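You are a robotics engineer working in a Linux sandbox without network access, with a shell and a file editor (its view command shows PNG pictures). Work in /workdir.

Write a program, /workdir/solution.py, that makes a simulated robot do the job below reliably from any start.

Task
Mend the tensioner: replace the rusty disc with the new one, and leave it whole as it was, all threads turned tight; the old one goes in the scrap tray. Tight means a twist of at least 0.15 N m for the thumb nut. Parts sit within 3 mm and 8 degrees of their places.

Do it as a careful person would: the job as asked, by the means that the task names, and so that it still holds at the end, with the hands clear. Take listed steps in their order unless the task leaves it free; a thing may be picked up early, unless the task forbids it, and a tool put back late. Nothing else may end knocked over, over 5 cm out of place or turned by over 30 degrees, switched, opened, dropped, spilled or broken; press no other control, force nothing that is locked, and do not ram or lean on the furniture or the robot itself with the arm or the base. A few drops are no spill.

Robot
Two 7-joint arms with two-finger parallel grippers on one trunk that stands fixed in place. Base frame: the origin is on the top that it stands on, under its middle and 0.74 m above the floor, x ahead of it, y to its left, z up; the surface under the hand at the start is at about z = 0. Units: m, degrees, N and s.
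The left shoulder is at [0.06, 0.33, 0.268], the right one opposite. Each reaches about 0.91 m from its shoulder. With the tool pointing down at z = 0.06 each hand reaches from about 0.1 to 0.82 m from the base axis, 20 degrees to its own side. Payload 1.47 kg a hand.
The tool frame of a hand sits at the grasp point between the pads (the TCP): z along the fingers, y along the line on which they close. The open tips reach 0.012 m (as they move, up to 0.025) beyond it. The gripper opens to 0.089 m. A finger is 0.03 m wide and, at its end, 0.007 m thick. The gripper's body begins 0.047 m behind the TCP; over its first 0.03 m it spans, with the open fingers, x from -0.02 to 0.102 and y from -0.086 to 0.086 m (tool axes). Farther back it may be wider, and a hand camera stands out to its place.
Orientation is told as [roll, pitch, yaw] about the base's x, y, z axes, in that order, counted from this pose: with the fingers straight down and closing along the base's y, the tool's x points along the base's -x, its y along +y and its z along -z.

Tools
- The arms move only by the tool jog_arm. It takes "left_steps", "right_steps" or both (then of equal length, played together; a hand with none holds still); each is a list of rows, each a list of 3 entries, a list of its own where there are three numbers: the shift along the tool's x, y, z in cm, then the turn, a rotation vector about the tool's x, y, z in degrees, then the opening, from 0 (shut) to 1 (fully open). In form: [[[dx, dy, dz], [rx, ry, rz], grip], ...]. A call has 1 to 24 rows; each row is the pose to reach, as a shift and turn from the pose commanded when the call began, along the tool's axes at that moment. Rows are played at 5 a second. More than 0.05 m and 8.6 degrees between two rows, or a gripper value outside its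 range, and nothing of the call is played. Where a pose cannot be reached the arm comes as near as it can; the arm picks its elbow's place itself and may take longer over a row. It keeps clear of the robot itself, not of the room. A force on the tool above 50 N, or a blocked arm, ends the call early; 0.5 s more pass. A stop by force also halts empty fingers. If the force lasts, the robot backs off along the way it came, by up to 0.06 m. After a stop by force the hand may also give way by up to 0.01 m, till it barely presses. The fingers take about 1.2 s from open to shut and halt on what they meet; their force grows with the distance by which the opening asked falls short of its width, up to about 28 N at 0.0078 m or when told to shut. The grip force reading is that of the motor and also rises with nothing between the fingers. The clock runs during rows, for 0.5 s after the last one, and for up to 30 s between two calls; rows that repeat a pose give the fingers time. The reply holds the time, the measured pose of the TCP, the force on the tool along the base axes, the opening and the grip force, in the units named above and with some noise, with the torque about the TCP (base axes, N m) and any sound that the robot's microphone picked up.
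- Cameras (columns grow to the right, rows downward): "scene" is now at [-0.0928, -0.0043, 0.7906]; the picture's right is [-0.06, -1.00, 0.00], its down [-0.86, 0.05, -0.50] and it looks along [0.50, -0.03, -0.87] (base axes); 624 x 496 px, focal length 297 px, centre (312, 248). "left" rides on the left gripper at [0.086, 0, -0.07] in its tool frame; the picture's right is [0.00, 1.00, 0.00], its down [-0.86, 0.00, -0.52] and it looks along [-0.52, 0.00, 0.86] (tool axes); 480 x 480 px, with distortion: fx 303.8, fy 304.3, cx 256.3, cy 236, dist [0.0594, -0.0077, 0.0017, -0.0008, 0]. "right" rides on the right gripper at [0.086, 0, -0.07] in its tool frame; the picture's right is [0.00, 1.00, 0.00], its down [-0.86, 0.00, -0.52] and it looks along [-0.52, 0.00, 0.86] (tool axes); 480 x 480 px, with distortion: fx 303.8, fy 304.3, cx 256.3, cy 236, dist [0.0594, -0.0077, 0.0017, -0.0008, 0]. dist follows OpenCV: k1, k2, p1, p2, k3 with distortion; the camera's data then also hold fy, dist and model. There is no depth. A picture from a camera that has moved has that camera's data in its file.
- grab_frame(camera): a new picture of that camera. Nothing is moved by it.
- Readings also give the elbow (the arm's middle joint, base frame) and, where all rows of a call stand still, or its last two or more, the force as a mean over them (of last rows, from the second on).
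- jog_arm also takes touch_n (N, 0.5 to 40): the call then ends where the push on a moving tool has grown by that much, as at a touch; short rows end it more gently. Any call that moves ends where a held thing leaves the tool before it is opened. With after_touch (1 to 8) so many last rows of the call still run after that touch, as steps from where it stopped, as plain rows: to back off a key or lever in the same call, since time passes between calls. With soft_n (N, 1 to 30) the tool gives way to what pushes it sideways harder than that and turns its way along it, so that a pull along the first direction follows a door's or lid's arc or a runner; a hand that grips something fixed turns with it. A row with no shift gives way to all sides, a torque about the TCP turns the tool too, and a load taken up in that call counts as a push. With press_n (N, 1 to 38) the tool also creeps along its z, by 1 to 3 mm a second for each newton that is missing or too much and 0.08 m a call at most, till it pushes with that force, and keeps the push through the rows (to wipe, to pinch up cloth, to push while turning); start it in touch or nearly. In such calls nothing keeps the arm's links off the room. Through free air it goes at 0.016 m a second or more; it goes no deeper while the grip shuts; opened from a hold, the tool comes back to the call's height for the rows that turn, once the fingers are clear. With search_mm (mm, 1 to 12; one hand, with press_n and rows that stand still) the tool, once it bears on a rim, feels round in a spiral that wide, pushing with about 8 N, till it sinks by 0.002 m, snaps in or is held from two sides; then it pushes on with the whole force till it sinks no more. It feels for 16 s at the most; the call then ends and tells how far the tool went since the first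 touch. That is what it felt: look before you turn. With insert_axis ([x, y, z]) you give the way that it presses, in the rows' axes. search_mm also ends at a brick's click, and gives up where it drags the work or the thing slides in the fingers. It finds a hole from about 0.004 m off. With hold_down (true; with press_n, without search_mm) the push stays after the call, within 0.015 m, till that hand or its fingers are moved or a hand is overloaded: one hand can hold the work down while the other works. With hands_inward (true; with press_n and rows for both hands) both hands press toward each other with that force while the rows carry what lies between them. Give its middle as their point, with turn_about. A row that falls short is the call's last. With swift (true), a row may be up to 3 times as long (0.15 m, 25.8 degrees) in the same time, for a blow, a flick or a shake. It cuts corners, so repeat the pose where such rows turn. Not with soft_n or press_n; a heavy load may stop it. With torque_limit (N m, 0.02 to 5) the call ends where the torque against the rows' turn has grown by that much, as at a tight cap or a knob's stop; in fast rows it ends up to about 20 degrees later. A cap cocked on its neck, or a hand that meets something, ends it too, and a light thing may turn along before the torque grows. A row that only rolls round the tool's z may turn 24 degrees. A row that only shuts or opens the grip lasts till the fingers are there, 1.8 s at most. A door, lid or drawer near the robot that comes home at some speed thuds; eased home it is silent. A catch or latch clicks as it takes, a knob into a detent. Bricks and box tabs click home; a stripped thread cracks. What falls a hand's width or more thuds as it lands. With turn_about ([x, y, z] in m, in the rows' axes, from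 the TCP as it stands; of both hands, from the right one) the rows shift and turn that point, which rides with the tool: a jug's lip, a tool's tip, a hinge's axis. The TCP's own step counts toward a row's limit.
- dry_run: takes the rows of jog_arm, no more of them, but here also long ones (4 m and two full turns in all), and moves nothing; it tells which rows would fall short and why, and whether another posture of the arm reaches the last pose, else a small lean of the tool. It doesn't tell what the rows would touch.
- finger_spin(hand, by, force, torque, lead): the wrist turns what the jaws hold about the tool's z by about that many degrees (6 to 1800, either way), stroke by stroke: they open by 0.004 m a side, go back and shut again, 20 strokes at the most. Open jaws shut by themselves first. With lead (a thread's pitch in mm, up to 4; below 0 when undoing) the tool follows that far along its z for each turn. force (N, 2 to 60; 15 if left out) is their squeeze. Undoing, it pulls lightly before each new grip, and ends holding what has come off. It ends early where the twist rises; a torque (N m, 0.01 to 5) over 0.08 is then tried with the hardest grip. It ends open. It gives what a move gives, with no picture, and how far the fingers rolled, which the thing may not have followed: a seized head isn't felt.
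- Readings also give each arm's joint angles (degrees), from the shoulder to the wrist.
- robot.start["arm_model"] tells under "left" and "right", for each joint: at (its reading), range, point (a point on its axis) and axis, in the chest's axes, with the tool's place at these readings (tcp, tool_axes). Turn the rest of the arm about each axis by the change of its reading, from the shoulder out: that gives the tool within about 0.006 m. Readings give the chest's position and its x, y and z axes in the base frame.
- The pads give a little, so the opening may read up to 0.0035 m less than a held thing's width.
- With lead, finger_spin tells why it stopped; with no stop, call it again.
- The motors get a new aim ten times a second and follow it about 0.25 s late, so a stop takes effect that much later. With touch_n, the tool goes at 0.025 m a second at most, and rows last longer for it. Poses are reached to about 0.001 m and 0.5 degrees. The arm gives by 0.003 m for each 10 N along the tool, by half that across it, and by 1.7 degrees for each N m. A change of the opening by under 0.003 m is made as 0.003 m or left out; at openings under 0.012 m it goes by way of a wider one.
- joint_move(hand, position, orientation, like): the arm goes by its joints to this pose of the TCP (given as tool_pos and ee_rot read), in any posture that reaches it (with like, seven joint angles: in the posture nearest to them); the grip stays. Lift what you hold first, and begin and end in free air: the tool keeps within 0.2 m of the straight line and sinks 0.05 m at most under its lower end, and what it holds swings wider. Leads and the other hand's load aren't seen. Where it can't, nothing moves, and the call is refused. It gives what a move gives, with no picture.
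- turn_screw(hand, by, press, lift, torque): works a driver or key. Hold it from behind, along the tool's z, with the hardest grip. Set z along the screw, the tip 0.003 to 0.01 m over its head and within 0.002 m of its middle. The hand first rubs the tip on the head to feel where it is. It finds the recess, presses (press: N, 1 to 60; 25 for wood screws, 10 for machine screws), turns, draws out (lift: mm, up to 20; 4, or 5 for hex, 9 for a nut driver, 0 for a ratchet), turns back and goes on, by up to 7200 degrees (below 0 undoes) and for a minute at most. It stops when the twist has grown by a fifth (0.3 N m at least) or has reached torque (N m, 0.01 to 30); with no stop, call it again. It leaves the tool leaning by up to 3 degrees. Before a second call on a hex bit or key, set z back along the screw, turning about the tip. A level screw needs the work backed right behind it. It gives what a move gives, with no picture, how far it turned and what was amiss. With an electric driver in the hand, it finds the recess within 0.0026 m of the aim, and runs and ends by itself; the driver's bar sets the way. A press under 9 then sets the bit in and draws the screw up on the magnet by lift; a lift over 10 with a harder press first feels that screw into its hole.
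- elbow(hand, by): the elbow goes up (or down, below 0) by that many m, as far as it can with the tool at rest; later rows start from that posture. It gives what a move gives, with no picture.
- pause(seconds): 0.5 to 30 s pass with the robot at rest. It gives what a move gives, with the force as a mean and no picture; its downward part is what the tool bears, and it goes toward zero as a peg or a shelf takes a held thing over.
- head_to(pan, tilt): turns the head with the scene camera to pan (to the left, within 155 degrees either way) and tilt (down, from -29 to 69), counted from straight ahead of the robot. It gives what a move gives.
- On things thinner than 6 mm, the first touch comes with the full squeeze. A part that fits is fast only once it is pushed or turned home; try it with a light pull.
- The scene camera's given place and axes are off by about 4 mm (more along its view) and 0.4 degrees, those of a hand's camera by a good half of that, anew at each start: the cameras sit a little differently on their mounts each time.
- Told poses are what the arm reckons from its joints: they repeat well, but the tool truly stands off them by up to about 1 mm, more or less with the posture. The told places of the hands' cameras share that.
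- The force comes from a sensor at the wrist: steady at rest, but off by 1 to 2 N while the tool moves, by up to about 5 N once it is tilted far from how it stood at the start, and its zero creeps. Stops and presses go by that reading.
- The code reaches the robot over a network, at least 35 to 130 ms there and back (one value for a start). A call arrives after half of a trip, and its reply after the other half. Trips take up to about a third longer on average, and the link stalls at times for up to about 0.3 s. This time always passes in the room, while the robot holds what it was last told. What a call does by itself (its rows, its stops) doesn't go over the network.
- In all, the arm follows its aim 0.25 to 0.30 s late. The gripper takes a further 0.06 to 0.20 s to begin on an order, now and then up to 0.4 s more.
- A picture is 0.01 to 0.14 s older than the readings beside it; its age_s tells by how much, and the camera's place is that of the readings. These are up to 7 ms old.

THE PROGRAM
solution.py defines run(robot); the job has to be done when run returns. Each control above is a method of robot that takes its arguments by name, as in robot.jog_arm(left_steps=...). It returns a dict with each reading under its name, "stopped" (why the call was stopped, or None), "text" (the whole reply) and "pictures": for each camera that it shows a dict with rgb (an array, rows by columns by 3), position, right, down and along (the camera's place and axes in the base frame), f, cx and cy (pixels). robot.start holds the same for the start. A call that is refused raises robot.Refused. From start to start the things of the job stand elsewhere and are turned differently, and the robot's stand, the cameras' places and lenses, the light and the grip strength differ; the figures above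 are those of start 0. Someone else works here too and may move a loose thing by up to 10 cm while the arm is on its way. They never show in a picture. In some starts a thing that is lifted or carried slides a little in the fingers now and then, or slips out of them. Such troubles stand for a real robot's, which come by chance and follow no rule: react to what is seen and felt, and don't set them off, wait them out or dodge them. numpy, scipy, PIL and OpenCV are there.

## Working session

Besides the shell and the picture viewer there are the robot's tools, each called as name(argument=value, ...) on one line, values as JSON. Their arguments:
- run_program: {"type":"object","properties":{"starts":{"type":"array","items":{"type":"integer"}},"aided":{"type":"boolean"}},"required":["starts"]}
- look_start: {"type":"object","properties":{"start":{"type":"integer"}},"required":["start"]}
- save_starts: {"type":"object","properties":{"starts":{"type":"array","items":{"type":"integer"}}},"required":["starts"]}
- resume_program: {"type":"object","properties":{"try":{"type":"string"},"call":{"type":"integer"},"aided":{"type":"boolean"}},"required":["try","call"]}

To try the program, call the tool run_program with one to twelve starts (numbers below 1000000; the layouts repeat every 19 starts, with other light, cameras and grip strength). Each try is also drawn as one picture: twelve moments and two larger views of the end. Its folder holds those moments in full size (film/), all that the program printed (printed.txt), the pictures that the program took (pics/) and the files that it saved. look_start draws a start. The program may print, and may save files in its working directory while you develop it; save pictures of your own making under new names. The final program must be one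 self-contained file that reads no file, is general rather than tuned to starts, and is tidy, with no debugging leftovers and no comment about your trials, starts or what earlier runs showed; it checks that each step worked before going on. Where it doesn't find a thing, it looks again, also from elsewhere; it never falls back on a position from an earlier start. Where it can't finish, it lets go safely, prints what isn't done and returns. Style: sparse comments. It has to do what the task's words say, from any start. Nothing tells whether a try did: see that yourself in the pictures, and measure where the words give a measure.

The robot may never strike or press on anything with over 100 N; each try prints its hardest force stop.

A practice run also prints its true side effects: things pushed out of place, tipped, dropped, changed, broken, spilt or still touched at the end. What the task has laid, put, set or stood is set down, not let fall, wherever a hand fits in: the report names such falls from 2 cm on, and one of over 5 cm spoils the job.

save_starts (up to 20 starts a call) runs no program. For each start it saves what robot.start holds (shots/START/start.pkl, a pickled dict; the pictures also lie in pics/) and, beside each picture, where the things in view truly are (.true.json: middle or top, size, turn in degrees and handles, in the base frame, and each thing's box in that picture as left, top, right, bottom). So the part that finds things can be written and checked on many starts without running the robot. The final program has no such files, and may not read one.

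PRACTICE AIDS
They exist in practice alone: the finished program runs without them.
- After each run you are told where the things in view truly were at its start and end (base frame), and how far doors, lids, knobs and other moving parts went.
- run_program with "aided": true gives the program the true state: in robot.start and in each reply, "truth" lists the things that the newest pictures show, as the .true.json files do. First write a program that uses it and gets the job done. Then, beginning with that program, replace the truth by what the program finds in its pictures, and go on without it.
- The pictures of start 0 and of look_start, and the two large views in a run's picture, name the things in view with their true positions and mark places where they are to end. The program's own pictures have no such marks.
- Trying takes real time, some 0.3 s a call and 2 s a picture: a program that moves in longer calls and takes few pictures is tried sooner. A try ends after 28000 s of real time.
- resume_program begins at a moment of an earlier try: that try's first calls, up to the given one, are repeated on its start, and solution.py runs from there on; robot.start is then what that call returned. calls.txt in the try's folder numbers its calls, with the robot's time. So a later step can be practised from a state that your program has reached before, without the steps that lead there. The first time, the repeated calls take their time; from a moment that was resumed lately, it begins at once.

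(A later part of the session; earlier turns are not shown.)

```bash
cd /workdir && sed -n 1,520p solution.py
```

```text
"""Mend the thread tensioner with the left arm and its camera.

The nut, the number ring and the cup with its spring come off the post and are parked on the table. The rusty
disc goes to the scrap tray and the new one on the post; then the parts go back and the nut is turned tight.
"""
from collections import namedtuple
from contextlib import contextmanager, suppress

import numpy as np
import cv2
from scipy.ndimage import gaussian_filter
from scipy.optimize import least_squares
from scipy.spatial.transform import Rotation as Rot

MM = 0.001
UP = np.array([0.0, 0.0, 1.0])


def unit(v):
    return v / np.maximum(np.linalg.norm(v, axis=-1, keepdims=True), 1e-12)


def at(xy, z):
    return np.array([xy[0], xy[1], z], float)


def turned(yaw):
    return Rot.from_euler('z', yaw, degrees=True).as_matrix()


def sample(image, uv):
    """Bilinear samples at pixel places of any leading shape; zero outside."""
    flat = uv.reshape(-1, 2).astype(np.float32)
    n = len(flat)
    flat = np.concatenate([flat, np.zeros((-n % 256, 2), np.float32)]).reshape(-1, 256, 2)
    out = cv2.remap(image, flat, None, cv2.INTER_LINEAR)
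    return out.reshape((-1,) + image.shape[2:])[:n].reshape(uv.shape[:-1] + image.shape[2:])


class Shot:
    """A picture with its camera, corrected by the measured error of the mount."""

    def __init__(self, pic, mount, white=1.0, gap=0.0888):
        self.pic, self.gap = pic, gap
        self.rgb = (pic['rgb'] / white).astype(np.float32)
        self.level = np.median(self.rgb[:270]) + 4
        self.tone = np.sqrt(self.rgb + 4) * 16
        self.tensors = {}
        self.mount(mount)

    def mount(self, error):
        axes = np.array([self.pic['right'], self.pic['down'], self.pic['along']], float)
        self.eye = np.array(self.pic['position'], float) + error[:3] @ axes
        self.axes = Rot.from_rotvec(error[3:]).as_matrix() @ axes

    def project(self, points):
        p = self.pic
        c = (points - self.eye) @ self.axes.T
        depth = np.maximum(c[..., 2], 1e-3)
        x, y = np.clip(c[..., 0] / depth, -1.5, 1.5), np.clip(c[..., 1] / depth, -1.5, 1.5)
        k1, k2, p1, p2, k3 = p.get('dist', np.zeros(5))
        r = x * x + y * y
        g = 1 + r * (k1 + r * (k2 + r * k3))
        u = x * g + 2 * p1 * x * y + p2 * (r + 2 * x * x)
        v = y * g + 2 * p2 * x * y + p1 * (r + 2 * y * y)
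        return np.stack([p['f'] * u + p['cx'], p.get('fy', p['f']) * v + p['cy']], -1)

    def sees(self, points):
        """Whether points lie in the picture and clear of the fingers."""
        u, v = np.moveaxis(self.project(points), -1, 0)
        rows, cols = self.rgb.shape[:2]
        clear = (v < self.pic['cy'] + 40) | (np.abs(u - self.pic['cx']) < 1200 * self.gap - 10)
        return (u > 3) & (u < cols - 4) & (v > 3) & (v < rows - 4) & clear

    def colour(self, points):
        """Log of red over green, log of blue over green, and brightness against the table."""
        r, g, b = np.moveaxis(sample(self.rgb, self.project(points)) + 4, -1, 0)
        return np.log(r / g), np.log(b / g), (r + g + b) / 3 / self.level

    def trace(self, points, tangents):
        uv = self.project(points)
        t = unit(self.project(points + 1e-4 * tangents) - uv)
        return uv, np.stack([t[..., 1], -t[..., 0]], -1)

    def tensor(self, blur, stripes):
        """Edge direction as a doubled angle, near unit length wherever an edge is clear."""
        if (blur, stripes) not in self.tensors:
            image = cv2.GaussianBlur(self.tone, (0, 0), 0.8)
            if stripes:
                image = 2 * (image - cv2.GaussianBlur(image, (0, 0), 2.0))
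            gx, gy = (cv2.Sobel(image, cv2.CV_32F, *d, scale=1 / 8) for d in ((1, 0), (0, 1)))
            t = np.dstack([(gx * gx - gy * gy).sum(2), (2 * gx * gy).sum(2), (gx * gx + gy * gy).sum(2)])
            t = cv2.GaussianBlur(t, (0, 0), blur)
            self.tensors[blur, stripes] = t[..., :2] / (t[..., 2:] + 4 * np.median(t[..., 2]) + 12)
        return self.tensors[blur, stripes]

    def support(self, points, tangents, blur=0.6, stripes=False):
        """How well each outline point lies on an edge that runs its way: -1 to 1."""
        uv, n = self.trace(points, tangents)
        t = sample(self.tensor(blur, stripes), uv)
        return t[..., 0] * (n[..., 0] ** 2 - n[..., 1] ** 2) + t[..., 1] * 2 * n[..., 0] * n[..., 1]

    def snap(self, points, tangents, span):
        """The edge next to each outline point: place, normal and weight."""
        uv, n = self.trace(points, tangents)
        s = np.arange(-span - 1, span + 1.01, 0.25)
        side = np.stack([-n[:, 1], n[:, 0]], -1)
        line = uv[:, None] + s[None, :, None] * n[:, None]
        profile = sum(sample(self.rgb, line + k * side[:, None]) for k in (-1, 0, 1)) / 3
        profile = cv2.GaussianBlur(profile, (0, 0), sigmaX=2, sigmaY=0.01)
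        slope = np.linalg.norm(profile[:, 2:] - profile[:, :-2], axis=2) * 2
        s = s[1:-1]
        peak = np.zeros_like(slope)
        peak[:, 1:-1] = slope[:, 1:-1] * (slope[:, 1:-1] >= np.maximum(slope[:, :-2], slope[:, 2:]))
        peak *= np.abs(s) <= span
        k = np.clip(np.argmax(np.sqrt(peak) * np.exp(-0.5 * (s / span) ** 2), 1), 1, len(s) - 2)
        i = np.arange(len(k))
        a, b, c = slope[i, k - 1], slope[i, k], slope[i, k + 1]
        shift = s[k] + 0.125 * np.clip((a - c) / np.minimum(a - 2 * b + c, -1e-6), -1, 1)
        inside = (uv > 6).all(1) & (uv < np.array(self.rgb.shape[1::-1]) - 6).all(1)
        return uv + shift[:, None] * n, n, inside * peak[i, k] ** 2 / (peak[i, k] ** 2 + 80)


def arcs(spec, foot, axis, eye):
    """Points and tangents on circles round an axis.

    Each row of spec is radius and height in mm, and the range of angles on both sides of the
    direction towards the eye.
    """
    r, h, phi = [], [], []
    for radius, height, start, end in spec:
        n = (end - start) // (8 if radius > 6 else 15)
        a = np.radians(start + (np.arange(n) + 0.5) * (end - start) / n)
        phi += [a, -a]
        r += [np.full(2 * n, radius * MM)]
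        h += [np.full(2 * n, height * MM)]
    r, h, phi = (np.concatenate(v)[:, None] for v in (r, h, phi))
    foot, axis = np.asarray(foot, float)[..., None, :], np.asarray(axis, float)[..., None, :]
    side = unit(np.cross(axis, eye - foot))
    near = np.cross(side, axis)
    points = foot + h * axis + r * (np.cos(phi) * near + np.sin(phi) * side)
    return points, np.cos(phi) * side - np.sin(phi) * near


def fit(outlines, guess, spread, spans=(2.5, 1.5, 1.2)):
    """Fit parameters so that outlines(parameters), a list of (shot, points, tangents), lie on edges."""
    guess, spread = np.array(guess, float), np.array(spread, float)
    x, eye = np.zeros(len(guess)), np.eye(len(guess))

    def pixels(x):
        return np.concatenate([shot.project(p) for shot, p, _ in outlines(guess + x * spread)])

    for span in spans:
        edges = [shot.snap(p, t, span) for shot, p, t in outlines(guess + x * spread)]
        uv, n, weight = (np.concatenate(v) for v in zip(*edges))
        now = pixels(x)
        off = ((now - uv) * n).sum(1)
        slopes = np.stack([((pixels(x + 0.01 * e) - now) * n).sum(1) * 100 for e in eye], 1)
        step = np.zeros(len(x))
        for scale in (span, span / 2, 0.5, 0.4, 0.4, 0.4):
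            w = weight / (0.16 + (0.4 * (off + slopes @ step) / scale) ** 2)
            step = -np.linalg.solve(slopes.T @ (slopes * w[:, None]) + eye, slopes.T @ (w * off) + x)
        x += step
    return guess + x * spread


def grid(centre, half, step, z):
    d = np.arange(-half, half + step / 2, step)
    x, y = np.meshgrid(centre[0] + d, centre[1] + d)
    return np.stack([x.ravel(), y.ravel(), np.full(x.size, z)], -1)


def green(r, b, light):
    return (r < -0.11) & (r > -0.7) & (b < -0.06) & (light < 1.3)


def blue(r, b, light):
    return (b > 0.35) & (r < -0.1)


def red(r, b, light):
    return (r > 0.55) & (b > -0.3)


def rust(r, b, light):
    return (r > 0.3) & (b < -0.2)


def brass(r, b, light):
    return (r - b > 0.65) & (r > -0.05) & (b < -0.25)


def black(r, b, light):
    return (light < 0.42) & (np.abs(r) < 0.5) & (np.abs(r - b) < 0.65) & ~green(r, b, light)


def steel(r, b, light):
    return (np.abs(r) < 0.2) & (b < 0.2) & (b > -0.4) & (light > 0.35)


def wire(r, b, light):
    return (np.abs(r) < 0.4) & (b > -0.3) & (b < 0.55)


def pointing(tilt, azimuth):
    return turned(azimuth) @ Rot.from_euler('y', tilt, degrees=True).apply(UP)


def tilt_of(axis):
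    return np.degrees(np.arccos(np.clip(axis[2], -1, 1)))


class Part:
    """A round part, in mm: seat is its foot's height on the post, tips the fingertips' over its foot.

    patch is where its colour shows; above and held are its outlines when upright, as in arcs().
    top and bottom are the lines that show from either side, dome the height of a rounded underside.
    """

    def __init__(self, name, radius, height, seat, tips, paint, patch, above, held=None, top=(), bottom=None, dome=0):
        self.name, self.paint, self.patch = name, paint, patch
        self.radius, self.height, self.seat, self.tips = radius * MM, height * MM, seat * MM, tips * MM
        self.above, self.held = above, held or above
        self.top, self.bottom, self.dome = list(top), list(bottom or top), dome
        self.even = not (bottom or dome)

    def score(self, shot, foot, axis=UP, spec=None, blur=0.6):
        edges = shot.support(*arcs(spec or self.above, foot, axis, shot.eye), blur).mean(-1)
        paint = self.paint(*shot.colour(arcs(self.patch, foot, axis, shot.eye)[0])).mean(-1)
        return edges - np.maximum(0.7 - paint, 0)

    def locate(self, shot, near, half, axis=UP, spec=None):
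        """Its foot, at near's height and within half of it, and how well it matches there."""
        foot = np.array(near, float)
        for half, step, blur in ((half, 1.2 * MM, 1.2), (1.5 * MM, 0.3 * MM, 0.6)):
            feet = grid(foot, half, step, foot[2])
            foot = feet[np.argmax(self.score(shot, feet, axis, spec, blur))]
        xy = fit(lambda x: [(shot, *arcs(spec or self.above, at(x, foot[2]), axis, shot.eye))],
                 foot[:2], [MM, MM], (1.5, 1.2))
        return at(xy, foot[2]), float(self.score(shot, foot, axis, spec))

    def depth(self, axis):
        """How far its lowest point lies under its middle."""
        return self.height / 2 * abs(axis[2]) + self.radius * np.hypot(*axis[:2])

    def contour(self, shot, middle, axis, view):
        """Outline points, their tangents and points within; view is the cosine between axis and eye."""
        r, h = self.radius / MM - 0.2, self.height / MM
        low, high, lines, axis = (self.dome, h, self.top, axis) if view > 0 else (0, h - self.dome, self.bottom, -axis)
        foot = middle - axis * self.height / 2
        lines = [line for line in lines if abs(view) > 0.35 or line[1] < h]
        inset = 1.2 if self is SPRING else 0.25
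        share, far = (0.92, 128) if self is CUP and view > 0 else (0.75, 180)  # the spring may hide the rest
        rims, along = arcs([(r, high - inset, 88, far), (r, low + inset, 0, 88)] + lines, foot, axis, shot.eye)
        within = arcs([(share * r, h, 0, far), (r, (low + high) / 2, 0, 50)], foot, axis, shot.eye)[0]
        if self is SPRING:
            return rims, along, within
        levels = np.linspace(low, high, int((high - low) * np.sqrt(1 - view ** 2) / 1.8) + 3)[1:-1]
        flanks = arcs([(r, z, 80, 96) for z in levels], foot, axis, shot.eye)[0]
        return np.concatenate([rims, flanks], -2), np.concatenate([along, flanks * 0 + axis], -2), within

    def match(self, shots, middle, axis, blur=0.6):
        """How well it fits the pictures, of which the worst may be blocked."""
        scores = []
        for shot in shots:
            view = axis @ unit(shot.eye - middle.reshape(-1, 3).mean(0))
            points, tangents, within = self.contour(shot, middle, axis, view)
            paint = self.paint(*shot.colour(within)).mean(-1)
            edges = shot.support(points, tangents, blur, self is SPRING)
            edges = np.tanh(2 * edges) if self is SPRING else edges
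            scores.append(edges.mean(-1) - np.maximum(0.6 - paint, 0))
        return np.average(np.sort(scores, 0), 0, [0.3] + [1] * (len(shots) - 1))

    def refine(self, shots, middle, axis):
        """Fit its middle and axis, which is taken as upright or level where it nearly is."""
        views = [axis @ unit(shot.eye - middle) for shot in shots]
        sway = (0.15, 0.15)
        for _ in range(2):
            side = unit(np.cross(UP, axis + (1e-6, 0, 0)))
            ways = np.array([np.cross(side, axis), side])
            x = fit(lambda x: [(shot, *self.contour(shot, x[:3], unit(axis + x[3:] @ ways), view)[:2])
                               for shot, view in zip(shots, views)], [*middle, 0, 0], [2 * MM] * 3 + list(sway),
                    (3, 2, 1.5, 1.2))
            middle, axis = x[:3], unit(axis + x[3:] @ ways)
            rest = round(tilt_of(axis) / 90) * 90
            if abs(tilt_of(axis) - rest) > (12 if rest == 90 else 8):
                return self.match(shots, middle, axis) - 0.03, middle, axis
            axis = pointing(rest, np.degrees(np.arctan2(axis[1], axis[0])))
            sway = (1e-6, 0.1 if rest == 90 else 1e-6)
        return self.match(shots, middle, axis), middle, axis

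    def pose(self, shots, near, floor):
        """The match, middle and axis of the part, lying in any way near a place."""
        found = []
        for tilt, count in ((0, 1), (22, 6), (45, 12), (68, 16), (90, 36), (112, 16), (135, 12), (158, 6), (180, 1)):
            for azimuth in np.arange(count) * 360 / count:
                axis = pointing(tilt, azimuth)
                if self.even and (tilt > 90 or tilt == 90 and azimuth >= 180):
                    continue
                middles = np.vstack([grid(near, 0.021, 2 * MM, self.depth(axis) + z) for z in (0, 6 * MM, 12 * MM)])
                middles[:, 2] += floor(middles)
                scores = self.match(shots, middles, axis, 1.5) + 0.08 * (tilt % 90 == 0)
                found.append((scores.max(), middles[np.argmax(scores)], axis))
        found.sort(key=lambda f: -f[0])
        if self is SPRING:
            _, middle, axis = found[0]
            middles = grid(middle, 1.8 * MM, 0.6 * MM, middle[2])
            axes = [turned(yaw) @ axis for yaw in (0, -8, -4, 4, 8)]
            scores = np.array([self.match(shots, middles, a, 1.5) for a in axes])
            i, j = np.unravel_index(np.argmax(scores), scores.shape)
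            return scores.max(), middles[j], axes[i]
        match, middle, axis = max((self.refine(shots, middle, sign * axis) for _, middle, axis in found[:6]
                                   for sign in ((1,) if self.even else (1, -1))), key=lambda f: f[0])
        if self is RING:
            axis = axis if digits(shots, middle, axis) > digits(shots, middle, -axis) else -axis
        elif self.dome and abs(axis[2]) > 0.7:
            axis = axis * np.sign(axis[2])
            axis = -axis if self is NEW and bulges(shots, middle, axis, floor(middle)) else axis
        return match, middle, axis


def digits(shots, middle, axis):
    """The share of white print on the ring's face that axis points out of."""
    shares = []
    for shot in shots:
        if axis @ unit(shot.eye - middle) > 0.25:
            light = shot.colour(arcs([(r, 4.5, 0, 180) for r in (12, 13, 14)], middle, axis, shot.eye)[0])[2]
            shares.append((light > 1.5 * np.median(light) + 0.1).mean())
    return np.median(shares) if shares else 0.06


def dial(shot, foot):
    """The ring's print, unrolled by whole degrees."""
    a, r = np.meshgrid(np.radians(np.arange(360)), np.arange(11.5, 16.1, 0.4) * MM)
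    light = shot.colour(foot + np.stack([r * np.cos(a), r * np.sin(a), 0 * r + RING.height], -1))[2]
    return light - gaussian_filter(light, (2, 4), mode=('nearest', 'wrap'))


def dial_turn(shot, foot, wanted):
    """The turn that brings the ring's numbers back to where they were."""
    spectra = [np.fft.rfft(dial(shot, place)).conj() for place in grid(foot, 2.1 * MM, 0.3 * MM, foot[2])]
    return int(np.argmax(np.fft.irfft((spectra * np.fft.rfft(wanted)).sum(1)).max(0)))


def bulges(shots, middle, axis, floor):
    """Whether a disc shows its domed side, where the hole stands proud of the rim."""
    _, _, rim, hole = fit(lambda x: [(shot, *arcs([(16, x[2], 110, 180), (3.3, x[3], 0, 180)],
                                                  at(x, middle[2]), axis, shot.eye)) for shot in shots],
                          [*middle[:2], 2, 2.5], [2 * MM, 2 * MM, 2, 2], (3, 2, 1.5, 1.2))
    return hole - rim + max(5 - rim - (middle[2] - floor) / MM, 0) > 1.3


DISC_FACE, DISC_HOLE = [(10, 5, 0, 150)], [(3.3, 5, 0, 180)]
LOWER = Part('lower disc', 16, 5, 45, 0, steel, [(10, 4, 0, 150)], [(16, 3, 85, 165), (16, 0.4, 0, 85)])
OLD = Part('rusty disc', 16, 5, 50, -4, rust, DISC_FACE, [(16, 5, 70, 180), (16, 2.3, 0, 70)] + DISC_HOLE,
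           top=DISC_HOLE, dome=2)
NEW = Part('new disc', 16, 5, 50, -4, steel, DISC_FACE, [(16, 5, 0, 180)] + DISC_HOLE, top=DISC_HOLE, dome=2)
CUP = Part('spring cup', 12.5, 9, 55, 2.5, brass, [(12.5, 4.5, 0, 70)],
           above=[(12.4, 0.3, 0, 85), (12.4, 8.8, 80, 125), (10.3, 9, 0, 90)],
           held=[(12.4, 0.3, 0, 65), (10.3, 9, 0, 80), (12.4, 8.8, 0, 120)],
           top=[(10.3, 9, 0, 120)], bottom=[(3.3, 9, 0, 180)])
SPRING = Part('spring', 8.5, 20, 58, 8, wire, [(8.5, 12, 0, 60), (8.5, 16, 0, 60)],
              above=[(8.3, 19.3, 70, 180), (6.2, 19.5, 0, 180), (8.3, 1, 0, 50)],
              top=[(8.3, z, 0, 72) for z in (4.5, 8, 11.5, 15, 18.5)])
RING = Part('number ring', 17.5, 9, 78, 2.5, black, [(17.5, 4.5, 0, 70)],
            above=[(17.2, 8.8, 85, 180), (17.3, 0.4, 0, 85)],
            held=[(17.2, 8.8, 125, 180), (17.3, 0.4, 0, 60)])
NUT = Part('thumb nut', 12, 12, 87, 2.5, steel, [(7.5, 12, 0, 180)],
           above=[(11.6, 12, 0, 180), (3.25, 12, 0, 180), (12, 0.7, 0, 80)],
           held=[(11.6, 12, 0, 60), (11.6, 12, 120, 180), (3.25, 12, 0, 180), (12, 0.7, 0, 55)],
           top=[(11.6, 12, 0, 88), (3.25, 12, 0, 180)])
MENDED = [NEW, CUP, SPRING, RING, NUT]
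POST_TOP = 96 * MM
PITCH = 1 * MM


def find_post(shot, near, half):
    """The post's place from the fixed lower disc's near edge, which stands out against the block."""
    xy, edge = np.array(near[:2], float), [(15.7, 45.8, 0, 80)]
    for half, step in ((half, MM), (1.2 * MM, 0.3 * MM)):
        feet = grid(xy, half, step, 0)
        outer, inner = (green(*shot.colour(arcs([(r, 45.3, 0, 80)], feet, UP, shot.eye)[0])).mean(-1)
                        for r in (17.5, 15.0))
        score = (shot.support(*arcs(edge, feet, UP, shot.eye)).mean(-1) + outer - inner) / 2
        xy = feet[np.argmax(score), :2]
    return fit(lambda x: [(shot, *arcs(edge, at(x, 0), UP, shot.eye))], xy, [MM, MM], (1.2, 1.0)), score.max()


def spring_in_cup(shot, foot):
    coils = arcs([(8.3, 15, 0, 60), (8.3, 19, 0, 60)], foot, UP, shot.eye)[0]
    return brass(*shot.colour(coils)).mean() < 0.2


def bare_table(shot, points):
    smooth = np.log(cv2.GaussianBlur(shot.rgb, (0, 0), 1.3) + 10)
    slope = np.sqrt(sum(cv2.Sobel(smooth, cv2.CV_32F, *d, scale=1 / 8) ** 2 for d in ((1, 0), (0, 1))).mean(2))
    uv = shot.project(points)
    r, g, b = np.moveaxis(sample(smooth, uv), -1, 0)
    light = np.exp(g) / (shot.level + 6)
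    return (sample(slope, uv) < 0.035) & (np.abs(r - g) < 0.1) & (np.abs(b - g) < 0.1) & (light > 0.5)


class Slab:
    """A coloured box on the table; sizes in mm."""

    def __init__(self, name, length, width, height, paint):
        self.name, self.paint = name, paint
        self.half, self.height = np.array([length, width]) * MM / 2, height * MM
        self.xy, self.yaw = None, 0.0

    def outside(self, points):
        """Distance from its edge, negative within."""
        local = (np.asarray(points)[..., :2] - self.xy) @ turned(self.yaw)[:2, :2]
        return (np.abs(local) - self.half).max(-1)

    def candidates(self, shot, near, half, count=1):
        """The best matches of its top face as (score, xy, yaw)."""
        step, reach = 2 * MM, 40
        points = grid(near, half + reach * step, step, self.height * 0.8)
        n = int(round(np.sqrt(len(points))))
        mask = (self.paint(*shot.colour(points)) & shot.sees(points)).reshape(n, n).astype(np.float32)
        offsets = grid((0, 0), reach * step, step, 0)
        best, yaws = np.zeros((n, n), np.float32), np.zeros((n, n))
        for yaw in range(0, 180, 4):
            out = (np.abs(offsets @ turned(yaw))[:, :2] - self.half).max(1).reshape(2 * reach + 1, -1)
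            inside, border = (out < 0) & (out > -0.012), (out > 0.002) & (out < 0.014)
            score = cv2.filter2D(mask, -1, inside / inside.sum() - border / border.sum())
            yaws[score > best] = yaw
            best = np.maximum(best, score)
        found, best = [], best.ravel()
        for _ in range(count):
            i = np.argmax(best)
            found.append((float(best[i]), points[i, :2], yaws.flat[i]))
            best[np.linalg.norm(points - points[i], axis=1) < 0.05] = 0
        return found

    def agreement(self, shot):
        """The share of the ground round it that has its colour just where it should."""
        points = grid(self.xy, 0.075, 3 * MM, self.height * 0.8)
        points = points[shot.sees(points)]
        return (self.paint(*shot.colour(points)) == (self.outside(points) < 0)).mean()

    def place(self, xy, yaw):
        self.xy, self.yaw = np.array(xy[:2], float), self.yaw + (yaw - self.yaw + 90) % 180 - 90


OPEN = 0.0888
DOWN = np.diag([-1.0, 1.0, -1.0])


class Trouble(Exception):
    """A step failed in a way that another go may mend."""


def attitude(yaw, lean=0.0):
    """Tool axes; a positive lean tips the hand's body away from its camera side."""
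    return turned(yaw) @ Rot.from_euler('y', lean, degrees=True).as_matrix() @ DOWN


def reach(gap):
    """How far the fingertips stand beyond the TCP; they swing on links."""
    return np.sqrt(0.055 ** 2 - (gap / 2 - 0.0089) ** 2) - 0.030


def hand_points(gap):
    """Points on the hand's lower surfaces, in the tool frame."""
    tip = reach(gap)
    profile = [(0, 0), (7, 0), (0, 8), (0, 16), (10, 6), (13, 12), (16, 20), (20, 28), (30, 40)]
    profile = [(gap / 2 + y * MM, tip - z * MM) for y, z in profile] + [(gap / 2 + 0.04, -0.035), (0.075, -0.047)]
    points = [(x, s * y, z) for y, z in profile for s in (-1, 1) for x in np.linspace(-0.015, 0.015, 5)]
    points += [(x, y, np.interp(x, (0.03, 0.06, 0.102), (-0.047, -0.055, -0.072)))
               for x in np.linspace(-0.02, 0.102, 12) for y in np.linspace(-0.045, 0.045, 9)]
    points += [(0.055 * np.cos(a), 0.055 * np.sin(a), z) for a in np.radians(range(0, 360, 15))
               for z in (-0.085, -0.13, -0.18)]
    return np.array(points)


class Arm:
    """One arm; pos, rot and gap are what it was last told."""

    def __init__(self, robot, side):
        self.robot, self.side, self.reply = robot, side, robot.start
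        self.model = robot.start['arm_model'][side]
        self.chest = np.array(robot.start['chest position'])
        self.shoulder = (self.chest + self.model['point'][0])[:2]
        self.pos, self.rot = self.measured()
        self.gap, self.width, self.adrift = OPEN, None, False

    def read(self, name):
        return np.array(self.reply[f'{self.side}_{name}'])

    def measured(self):
        return self.read('tool_pos'), Rot.from_euler('xyz', self.read('ee_rot'), degrees=True).as_matrix() @ DOWN

    def bearing(self, xy):
        """Direction from the shoulder; the wrist turns from about 5 to 355 degrees beyond it."""
        d = np.asarray(xy)[:2] - self.shoulder
        return np.degrees(np.arctan2(d[1], d[0]))

    @property
    def yaw(self):
        low = self.bearing(self.pos)
        return (np.degrees(np.arctan2(-self.rot[0, 1], self.rot[1, 1])) - low) % 360 + low

    @property
    def lean(self):
        return np.degrees(np.arctan2(self.rot[2, 0], -self.rot[2, 2]))

    @property
    def drift(self):
        """How far the elbow has swung from upright; a flipped wrist counts as half a turn."""
        joints = self.read('joint angles')
        return abs(joints[2]) if joints[5] > 0 else 180.0

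    def within_turn(self, yaw, xy):
        low = self.bearing(xy)
        return low + np.clip((yaw - low) % 360, 10, 348)

    def forward(self, joints):
        """The tool's place and axes at these joint angles."""
```

```bash
cd /workdir && sed -n 520,1030p solution.py
```

```text
        """The tool's place and axes at these joint angles."""
        rot, shift = np.eye(3), np.zeros(3)
        for point, axis, zero, angle in zip(self.model['point'], self.model['axis'], self.model['at'], joints):
            turn = Rot.from_rotvec(unit(np.array(axis)) * np.radians(angle - zero)).as_matrix()
            rot, shift = rot @ turn, rot @ (point - turn @ point) + shift
        return rot @ self.model['tcp'] + shift + self.chest, rot @ np.array(self.model['tool_axes']).T

    def joints_for(self, pos, yaw, lean=0.0):
        """Joint angles with the elbow upright, or None where there are none."""
        def misfit(joints):
            p, r = self.forward(joints)
            return np.r_[(p - pos) * 10, Rot.from_matrix(r.T @ attitude(yaw, lean)).as_rotvec(), joints[2] * 0.001]

        limits, low = np.array(self.model['range']).T + [[6], [-6]], self.bearing(pos)
        seed = [-low, -15, 0, 130, 0, 60, np.clip(yaw - low - 179, -165, 165)]
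        result = least_squares(misfit, np.clip(seed, *limits), bounds=limits, max_nfev=40)
        return result.x if np.abs(result.fun).max() < 0.015 else None

    def swing(self, joints):
        pos, rot = self.forward(joints)
        angles = Rot.from_matrix(rot @ DOWN).as_euler('xyz', degrees=True)
        self.reply = self.robot.joint_move(hand=self.side, position=pos.tolist(), orientation=angles.tolist(),
                                           like=[float(q) for q in joints])
        self.pos, self.rot = self.measured() if self.reply['stopped'] else (pos, rot)
        if self.reply['stopped']:
            raise Trouble(self.reply['stopped'])

    def send(self, rows, pos, rot, **options):
        """Play rows that end at pos and rot; returns why they stopped short, if they did."""
        self.reply = self.robot.jog_arm(**{f'{self.side}_steps': rows}, **options)
        stopped, text = self.reply['stopped'], self.reply['text']
        if 'out of reach' in text and not stopped:
            self.pos, self.rot = self.measured()
            raise Trouble('the arm cannot reach there')
        if stopped and "on the row's line" in text:
            way = unit(pos - self.pos)
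            self.pos = self.pos + way * (way @ (self.measured()[0] - self.pos))
        else:
            self.pos, self.rot = self.measured() if stopped or 'press_n' in options else (pos, rot)
        if self.width and self.read('finger_gap') < self.width - 4 * MM:
            self.width = None
            raise Trouble('the part slipped from the fingers')
        return stopped

    def rows(self, way):
        rows, last = [], np.zeros(3)
        for pos, rot in way:
            turn = Rot.from_matrix(self.rot.T @ rot).as_rotvec(degrees=True)
            last = min(turn, turn - 360 * unit(turn), key=lambda v: np.linalg.norm(v - last))
            rows.append([(self.rot.T @ (pos - self.pos) * 100).tolist(), last.tolist(), self.gap / OPEN])
        return rows

    def reaches(self, pos, yaw, lean):
        """Whether a dry run gets there, coming upright from above."""
        stops = [np.r_[self.pos, self.yaw, self.lean], np.r_[self.pos[:2], 0.16, self.yaw, 0],
                 np.r_[pos[:2], 0.16, yaw, 0], np.r_[pos + 0.04 * UP, yaw, lean], np.r_[pos, yaw, lean]]
        way = [(s[:3], attitude(*s[3:])) for a, b in zip(stops, stops[1:]) for s in np.linspace(a, b, 5)[1:]]
        try:
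            return 'would fall short' not in self.robot.dry_run(**{f'{self.side}_steps': self.rows(way)})['text']
        except self.robot.Refused:
            return False

    def play(self, way, **options):
        for i in range(0, len(way), 20):
            stopped = self.send(self.rows(way[i:i + 20]), *way[i:i + 20][-1], **options)
            if stopped:
                return stopped
        return None

    def line(self, pos, yaw=None, lean=None, step=0.03, point=np.zeros(3)):
        """Poses that take a point of the tool frame straight to pos."""
        start = np.r_[self.pos + self.rot @ point, self.yaw, self.lean]
        change = np.r_[pos, start[3] if yaw is None else yaw, start[4] if lean is None else lean] - start
        n = int(max(np.linalg.norm(change[:3]) / step, np.linalg.norm(change[3:]) / 7)) + 1
        states = [start + change * (i + 1) / n for i in range(n)]
        return [(s[:3] - attitude(*s[3:]) @ point, attitude(*s[3:])) for s in states]

    def move(self, *target, **how):
        self.follow(self.line(*target, **how))

    def follow(self, way):
        stopped = self.play(way + way[-1:])
        if stopped:
            raise Trouble(stopped)
        pos, rot = self.measured()
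        if np.linalg.norm(pos - self.pos) > 5 * MM or Rot.from_matrix(rot.T @ self.rot).magnitude() > 0.1:
            self.pos, self.rot = pos, rot
            raise Trouble('the arm fell short')
        if self.adrift and not self.width:
            self.pos, self.adrift = pos, False
            self.follow(way[-1:])

    def feel(self, pos, force=2.0, step=3 * MM, point=np.zeros(3)):
        """Go to pos slowly; returns whether something was touched on the way."""
        return bool(self.play(self.line(pos, step=step, point=point), touch_n=force))

    def roll(self, angle, advance=0.0, rate=24, **options):
        """Turn about the tool's z, clockwise seen from behind, and follow along it."""
        n = int(np.ceil(abs(angle) / rate))
        rows = [[[0, 0, advance * 100 * (i + 1) / n], [0, 0, angle * (i + 1) / n], self.gap / OPEN] for i in range(n)]
        return self.send(rows, self.pos + self.rot[:, 2] * advance, self.rot @ turned(angle), **options)

    def turn_to(self, yaw):
        if abs(yaw - self.yaw) > 0.5 and self.roll(self.yaw - yaw):
            raise Trouble(self.reply['stopped'])

    def press(self, force, **options):
        """Push along the tool; if no stop ends it, the commanded pose is unknown till the hand is free again."""
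        rows = self.rows([(self.pos, self.rot)] * 4)
        self.adrift = not self.send(rows, self.pos, self.rot, press_n=force, **options)

    def fingers(self, gap):
        self.width, self.gap = None, min(gap, OPEN)
        self.play([(self.pos, self.rot)])

    def grip(self, width):
        self.fingers(max(width - 0.0105, 0.0))
        if abs(self.read('finger_gap') - width + 0.5 * MM) > 2.5 * MM:
            raise Trouble('the fingers did not close on the part')
        self.width = float(self.read('finger_gap'))


class Table:
    """What stands where, as far as it has been seen."""

    CELL, MIDDLE, HALF = 2 * MM, (0.33, 0.03), 0.36

    def __init__(self):
        self.block = Slab('tensioner block', 100, 80, 25, green)
        self.holder = Slab('disc holder', 70, 70, 8, blue)
        self.tray = Slab('scrap tray', 100, 80, 18, red)
        self.stack = [LOWER, OLD, CUP, SPRING, RING, NUT]
        self.loose = {}  # part: (middle, axis)
        self.nut_axis = UP
        self.cells = grid(self.MIDDLE, self.HALF, self.CELL, 0)
        self.shape = (int(round(np.sqrt(len(self.cells)))),) * 2
        self.free = self.clear = self.wall = None

    def lying(self, part):
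        """A loose part's middle and axis. The nut threads one way up only, but both its ends look alike."""
        middle, axis = self.loose[part]
        return middle, -axis if part is NUT and axis @ self.nut_axis < 0 else axis

    def in_tray(self, part):
        middle = self.loose[part][0]
        return bool(self.tray.outside(middle) < -0.012 and middle[2] < 0.012)

    def lookup(self, image, points):
        return sample(image, (np.asarray(points)[..., :2] - self.cells[0, :2]) / self.CELL)

    def distance(self, mask):
        return cv2.distanceTransform(mask.reshape(self.shape).astype(np.uint8), cv2.DIST_L2, 5) * self.CELL

    def chart(self, shots):
        """Map the bare table and, the first time, the things that are no part of the job."""
        seen = np.any([shot.sees(self.cells) for shot in shots], 0)
        bare = np.any([shot.sees(self.cells) & bare_table(shot, self.cells) for shot in shots], 0)
        _, labels, stats, _ = cv2.connectedComponentsWithStats((self.distance(bare) > 0.012).astype(np.uint8))
        wide = (labels > 0) & (stats[labels, cv2.CC_STAT_AREA] > 1000)
        bare = (self.distance(~wide) < 0.013).ravel()
        self.free = self.distance(bare)
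        if self.clear is None:
            ours = np.any([slab.outside(self.cells) < 0.03 for slab in (self.block, self.holder, self.tray)], 0)
            other = seen & ~bare & ~ours
            self.clear = self.distance(~other)
            # The leaflet is the one wide thing beyond the block; it leans back.
            beyond = other & (self.cells[:, 0] > self.block.xy[0] + 0.05) & (np.abs(self.cells[:, 1] - 0.05) < 0.2)
            rows = beyond.reshape(self.shape).sum(0)
            front = self.cells[np.argmax(rows > 60), 0] if rows.max() > 60 else np.inf
            self.wall = front

    def floor(self, points):
        """Height of the flat surface that a part would rest on."""
        inside = [slab.outside(points) < 0 for slab in (self.block, self.holder, self.tray)]
        return np.select(inside, [self.block.height, self.holder.height, 4 * MM], 0.0)

    def height(self, points, margin, skip=(), unknown=0.026):
        """An upper bound on the height of whatever stands within margin of the points."""
        xy = points[..., :2]
        other = self.lookup(self.clear, points) < margin + MM
        inside = np.abs(xy - self.MIDDLE).max(-1) < self.HALF - 0.01
        levels = [unknown * (other & inside), 1.7 * (xy[..., 0] + margin - self.wall).clip(0, 0.16)]
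        levels += [slab.height * (slab.outside(xy) < margin) for slab in (self.block, self.holder)]
        edge = self.tray.outside(xy)
        levels.append(np.where(edge > -0.008 - margin, self.tray.height, 4 * MM) * (edge < margin))
        columns = [(self.block.xy, 7 * MM, POST_TOP), (self.holder.xy, 9 * MM, 0.016), (self.holder.xy, 2 * MM, 0.025)]
        columns += [(self.block.xy, part.radius, part.seat + part.height) for part in self.stack if part not in skip]
        for part, (middle, axis) in self.loose.items():
            if part not in skip:
                columns.append((middle[:2], part.radius + 3 * MM * (abs(axis[2]) < 0.9),
                                middle[2] + part.depth(axis) + 0.014 * (part is CUP)))
        levels += [top * (np.linalg.norm(xy - place, axis=-1) < radius + margin) for place, radius, top in columns]
        return np.max(levels, 0)

    def room(self, points, *how):
        return (points[..., 2] - self.height(points, *how)).min(-1)

    def taken(self, part, middle, axis):
        """Whether a part that seems to lie there is only the block's edge, another part, or the spring in its cup."""
        ends = middle + np.outer((-0.4, 0.4), axis) * part.height
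        if part is SPRING and (self.floor(ends) > ends[:, 2] + 2 * MM).any():
            return True
        for other, (place, its_axis) in self.loose.items():
            if other is CUP and part is SPRING:
                apart = max(np.linalg.norm(np.cross(its_axis, middle - place)) / 0.005,
                            np.linalg.norm(middle - place) / 0.016)
            else:
                apart = np.linalg.norm((middle - place)[:2]) / (other.radius + part.radius - 2 * MM)
            if apart < 1 and (part is SPRING or part.paint is other.paint):
                return True
        return False

    def spots(self, space, shoulder):
        """Bare places, first those near the block, far from the arms' feet and with that much space round them."""
        cells = self.cells[::7]
        free = np.min([self.lookup(self.free, cells)]
                      + [slab.outside(cells) for slab in (self.block, self.holder, self.tray)]
                      + [np.linalg.norm((cells - middle)[:, :2], axis=1) - part.radius
                         for part, (middle, _) in self.loose.items()], 0)
        own, other = (np.linalg.norm(cells[:, :2] - shoulder * (1, side), axis=1) for side in (1, -1))
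        reachable = (cells[:, 0] > 0.17) & (own > 0.22) & (other > 0.24)
        cost = (np.linalg.norm(cells[:, :2] - self.block.xy, axis=1) + 6 * (space - free).clip(0)
                + 3 * (0.29 - np.minimum(own, other)).clip(0))
        return [cells[i] for i in np.argsort(cost) if reachable[i] and free[i] > 0.024][:900:4]

    def suspects(self, part, near, pairs):
        """Places where pairs of pictures, from the start and from now, differ as the part would make them."""
        cells = self.cells + UP * (self.floor(self.cells) + 5 * MM)[:, None]
        known = [(at(self.block.xy, z), 0.021) for z in np.arange(0.05, 0.101, 0.01)]
        known.append((at(self.holder.xy, 0.018), 0.018))
        known += [(middle, other.radius + 8 * MM) for other, (middle, _) in self.loose.items() if other is not part]
        total, count = np.zeros(len(cells)), np.full(len(cells), 0.3)
        for before, now in pairs:
            old, new = (np.log(sample(cv2.GaussianBlur(shot.rgb, (0, 0), 1.0), shot.project(cells)) + 25)
                        for shot in (before, now))
            seen = before.sees(cells) & now.sees(cells)
            old = (old + np.median((new - old)[seen], 0)).reshape(*self.shape, 3).astype(np.float32)
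            low, high = (f(old, np.ones((2, 2))).reshape(-1, 3) for f in (cv2.erode, cv2.dilate))
            change = np.maximum(np.maximum(low - new, new - high).max(1) - 0.03, 0)
            rays = unit(cells - now.eye)
            for place, radius in known:
                seen &= np.linalg.norm(np.cross(rays, place - now.eye), axis=1) > radius
            total += seen * np.minimum(change, 0.25) * (0.3 + part.paint(*now.colour(cells)))
            count += seen
        image = (total / count).reshape(self.shape)
        blobs = (cv2.GaussianBlur(image, (0, 0), 3.5) - 0.7 * cv2.GaussianBlur(image, (0, 0), 9)).ravel()
        blobs /= 1 + (np.linalg.norm(cells[:, :2] - near[:2], axis=1) / 0.15) ** 2
        places = []
        while len(places) < 6 and blobs.max() > 0.001:
            places.append(cells[np.argmax(blobs), :2])
            blobs[np.linalg.norm(cells[:, :2] - places[-1], axis=1) < 0.025] = 0
        return places


Hold = namedtuple('Hold', 'cost pos yaw lean width local end_lean low')
LEANS = np.arange(-44, 67, 11)


def upset(part, tilt, end):
    """The cost of letting a part go at a tilt of end, by how it would come to rest."""
    end = abs((end + 180) % 360 - 180)
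    if part in (SPRING, OLD):
        end = min(end, 180 - end)
    tipping = np.degrees(np.arctan2(2 * part.radius, part.height))
    if end <= tipping - 10:
        return end / tipping
    return 1.5 + abs(end - 85) / 50 if end < 93 and abs(tilt) > 120 and not part.dome else np.inf


def holds(table, part, arm):
    """Ways to take a part as it lies and to set it down more upright, the best first.

    The hand takes it at one lean and leaves it at another. local is the part's middle in the tool frame,
    low the height of the TCP at which either the part or a fingertip then meets the table.
    """
    middle, axis = table.lying(part)
    azimuth = np.degrees(np.arctan2(axis[1], axis[0]))
    yaws = np.arange(0, 360, 20) if abs(axis[2]) > 0.98 else azimuth + np.array([0, 180])
    grips = [(yaw, 2 * part.radius) for yaw in yaws]
    if abs(axis[2]) < 0.3:
        grips += [(azimuth + turn, part.height) for turn in (90, 270)]
    offset, depth = (v.ravel() for v in np.meshgrid([0, -4, 4, -8, 8, -11, 11, -13, 13], [9, 6, 4, 2.5, 1.5, 0.5]))
    ground, found = max(middle[2] - part.depth(axis) - MM, 0), []
    for yaw, width in grips:
        yaw = arm.within_turn(yaw, middle)
        own = turned(-yaw) @ axis
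        tilt = np.degrees(np.arctan2(own[0], own[2]))
        points = np.vstack([hand_points(width + 0.012), hand_points(width)[:20]])
        local = np.stack([offset * MM, 0 * offset, reach(width) - depth * MM], -1)
        for lean in LEANS:
            rot = attitude(yaw, lean)
            pos = middle - local @ rot.T
            hand = pos[:, None] + points @ rot.T
            cramped = np.select([table.room(hand, *how) > 0.2 * MM for how in (
                (6 * MM, [part]), (3 * MM, [part]), (0.0, [part], ground), (-4 * MM, [part], ground))],
                [0, 0.3, 5, 10], np.inf) + np.where(hand[..., 2].min(1) > 0.2 * MM, 0, np.inf)
            bite = depth + part.height / MM / 2 * abs(axis @ rot[:, 2])
            cost = cramped + (8 - bite).clip(0) ** 2 / 30 + (np.abs(offset) - 6).clip(0) ** 2 / 60 + (lean / 110) ** 2
            for end_lean in LEANS:
                rest = upset(part, tilt, tilt + end_lean - lean) if width != part.height else np.inf
                rest = min(rest, 6.0) if end_lean == lean else rest
                end = attitude(0, end_lean)
                under = part.depth(end @ rot.T @ axis) - local @ end[2]
                low = np.maximum(under, -(points @ end[2]).min())
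                total = cost + rest + (low - under) / 0.02 + (end_lean / 110) ** 2
                i = np.argmin(total)
                if total[i] < np.inf:
                    found.append(Hold(total[i], pos[i], yaw, lean, width, local[i], end_lean, low[i]))
    return sorted(found, key=lambda hold: hold.cost)


WORK_YAW = 20.0
HOVER = 0.135
TIGHT = 0.24  # N m, with a margin over the 0.15 asked for
LOOKOUTS = [(0.34, 0.02, 0), (0.23, 0.05, 0), (0.30, -0.14, 0), (0.26, -0.12, 170), (0.26, 0.14, 180), (0.30, 0.20, 0)]


class Job:
    def __init__(self, robot):
        self.robot = robot
        self.arm = Arm(robot, 'left')
        self.table = Table()
        self.mount, self.white = np.zeros(6), None
        self.overview, self.dial = None, None
        self.held, self.grasp = None, np.zeros(3)  # the held part's foot in the tool frame
        self.last_seen, self.failed, self.lost = {}, [], []
        self.scrapped = self.tight = self.askew = self.upright = False

    @property
    def post(self):
        return self.table.block.xy

    # Looking

    def look(self):
        pic = self.robot.grab_frame(camera='left')['pictures']['left']
        if self.white is None:
            pixels = pic['rgb'][:260].reshape(-1, 3) + 4.0
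            self.white = np.median(pixels / pixels.mean(1, keepdims=True), 0)
        return Shot(pic, self.mount, self.white, float(self.arm.read('finger_gap')))

    def stand_high(self, lookout=LOOKOUTS[0]):
        """Go up to a lookout. A drifted arm rises with its wrist at mid-turn, and is then set upright."""
        arm, pos, drifted = self.arm, at(lookout, 0.30), self.arm.drift > 40
        yaw = max(lookout[2], arm.bearing(pos) + 15)
        try:
            self.travel(pos, arm.yaw - arm.read('joint angles')[6] if drifted else yaw)
        except Trouble:
            if arm.pos[2] < 0.2:
                raise
            drifted = True
        if drifted or arm.drift > 25:
            arm.swing(arm.joints_for(pos, yaw))

    def look_from(self, lookout):
        self.stand_high(lookout)
        return self.look()

    def survey(self):
        """Find the block, the holder and the tray from above, and chart the table."""
        table = self.table
        shots = [self.look_from(lookout) for lookout in LOOKOUTS]
        top = CUP if table.stack[-1] is SPRING else table.stack[-1]
        for slab in (table.block, table.holder, table.tray):
            found = []
            for shot in shots:
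                for score, place, yaw in slab.candidates(shot, table.MIDDLE, 0.28, 3 if slab is table.block else 1):
                    if slab is table.block:
                        place, match = top.locate(shot, at(place, top.seat), 0.012)
                        score = min(score, match + 0.25)
                    found.append((score, place[:2], yaw))
            score, place, yaw = max(found, key=lambda f: f[0])
            if score < 0.55 and slab.xy is None:
                raise Trouble(f'the {slab.name} is not to be seen')
            if score >= 0.55 and (slab.xy is None or np.linalg.norm(place - slab.xy) > 4 * MM):
                slab.place(place, yaw)
        table.chart(shots)
        self.overview = self.overview or shots
        return shots

    def calibrate(self):
        """Measure the camera's mount and the post's place from views of the nut all round."""
        low, shots, marks = self.arm.bearing(self.post), [], []
        top = NUT.seat + NUT.height
        for z, yaw in ((0.19, WORK_YAW), (0.19, low + 240), (0.125, low + 290), (0.125, low + 180), (0.125, WORK_YAW)):
            if shots:
                self.arm.turn_to(yaw)
            self.travel(at(self.post, z), yaw)
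            self.robot.pause(seconds=0.5)  # a picture is older than its readings
            shot = self.look()
            foot, match = NUT.locate(shot, at(self.post, NUT.seat), 0.014)
            if match < 0.3:
                raise Trouble('the nut is not where it was seen')
            hole = fit(lambda x: [(shot, *arcs([(x[2], 0, 0, 180)], at(x, top), UP, shot.eye))],
                       [*foot[:2], 3.25], [MM, MM, 0.15])
            shots.append(shot)
            marks.append(shot.project(at(hole, top)))

        def misfit(x):
            for shot in shots:
                shot.mount(x[:6])
            off = [(shot.project(at(x[6:], top)) - mark) / 0.3 for shot, mark in zip(shots, marks)]
            return np.concatenate(off + [x[:3] / 0.003, x[3:6] / 0.005])

        result = least_squares(misfit, np.r_[np.zeros(6), self.post], x_scale=MM)
        if np.abs(result.fun[:-6]).max() > 4:
            raise Trouble('the views of the nut disagree')
        self.mount, self.table.block.xy = result.x[:6], result.x[6:]
        for shot in self.overview:
            shot.mount(self.mount)

    def over_post(self, yaw=WORK_YAW):
        """Bring the hand over the post, wherever the block now stands, and look at it."""
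        for _ in range(4):
            self.travel(at(self.post, HOVER), self.arm.within_turn(yaw, self.post))
            shot = self.look()
            xy, match = find_post(shot, self.post, 0.008)
            shift = np.linalg.norm(xy - self.post)
            if match < 0.62:
                self.survey()
            elif shift > 2 * MM:
                self.table.block.xy = xy
            else:
                self.table.block.xy = xy if shift > MM else (self.post + xy) / 2
                return shot
        raise Trouble('the post is not to be seen')

    def on_post(self, part):
        """The height of a part's foot on the post, or None if it is not there, and the picture."""
        for yaw in (WORK_YAW, WORK_YAW + 70):
            shot = self.over_post(yaw)
            feet = np.array([at(self.post + (dx, dy), z) for z in np.arange(part.seat - 2 * MM, POST_TOP + MM, 0.4 * MM)
                             for dx in (-0.4 * MM, 0, 0.4 * MM) for dy in (-0.6 * MM, 0, 0.6 * MM)])
            if part is SPRING:
                return (part.seat if spring_in_cup(shot, at(self.post, CUP.seat)) else None), shot
            scores = part.score(shot, feet)
            if scores.max() > 0.42:
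                return feet[np.argmax(scores), 2], shot
        return None, shot

    def check_post(self, part):
        """Enter a part in the stack if it is seen on the post."""
        z, shot = self.on_post(part)
        if z is not None:
            self.table.stack.append(part)
            self.askew = z > part.seat + 4 * MM
            if part is CUP and spring_in_cup(shot, at(self.post, z)):
                self.table.stack.append(SPRING)
                self.table.loose.pop(SPRING, None)

    def examine(self, part, xy):
        """Look at a place from four sides; returns whether the part lies there."""
        shots, table = [], self.table
        low = 0.082 if table.block.outside(xy) < 0.07 else 0.06  # the part may stand on the block
        for yaw in self.arm.bearing(xy) + np.array([35, 125, 215, 305]):
            stand = xy[:2] + 0.02 * attitude(yaw)[:2, 0]
            for z in np.maximum((low, 0.12, 0.2), self.headroom(stand, yaw)):
                if self.can_stand(at(stand, z), yaw) and self.gets_to(at(stand, z), yaw):
                    shots.append(self.look())
                    break
        for other in () if len(shots) < 2 else (part, SPRING) if part is CUP else (part,):
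            match, middle, axis = other.pose(shots, xy, table.floor)
            if match < (0.52 if other is SPRING else 0.44) or table.taken(other, middle, axis):
                break
            table.loose[other] = (middle, axis)
        return part in table.loose

    def seek(self, part):
        """Find out where and how a part lies, first near where it was last seen."""
        table = self.table
        near = table.loose.pop(part)[0] if part in table.loose else self.last_seen.get(part, self.post)
        self.spread(OPEN)
        if not self.examine(part, near):
            places = table.suspects(part, near, list(zip(self.overview, self.survey())))
            places = [table.holder.xy] * (part is NEW) + places
            if not any(self.examine(part, xy) for xy in places):
                self.last_seen[part] = near
                self.lost.append(part)
                raise Trouble(f'the {part.name} is not to be found')
        self.last_seen[part] = table.loose[part][0]
        if self.arm.drift > 75:
            self.stand_high()

    def refind(self, part, shot, half):
        """Check on a part that stands upright."""
        middle = self.table.loose.pop(part)[0]
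        foot, match = part.locate(shot, middle - UP * part.height / 2, half)
        self.last_seen[part] = middle
        if match > 0.5:
            self.table.loose[part] = (foot + UP * part.height / 2, UP)
        return match > 0.5

    def in_hand(self, shot):
        """Where the held part's foot seems to be in the tool frame, taken at its known depth."""
        pos, rot = self.arm.measured()
        foot, match = self.held.locate(shot, pos + rot @ self.grasp, 6 * MM, -rot[:, 2], self.held.held)
        return rot.T @ (foot - pos), match

    # Moving

    def headroom(self, xy, yaw, lean=0.0, gap=None):
        """The lowest safe height of the TCP over a place."""
        if self.table.wall is None:
            return 0.25
        points = hand_points(gap or float(self.arm.read('finger_gap')))
        if self.held:
            points = np.vstack([points, self.grasp,
                                arcs([(self.held.radius / MM, 0, 0, 180)], self.grasp, -UP, np.ones(3))[0]])
        return 0.008 - self.table.room(at(xy, 0) + points @ attitude(yaw, lean).T, 0.012, [self.held])

    def travel(self, pos, yaw, lean=0.0, floor=0.11):
```

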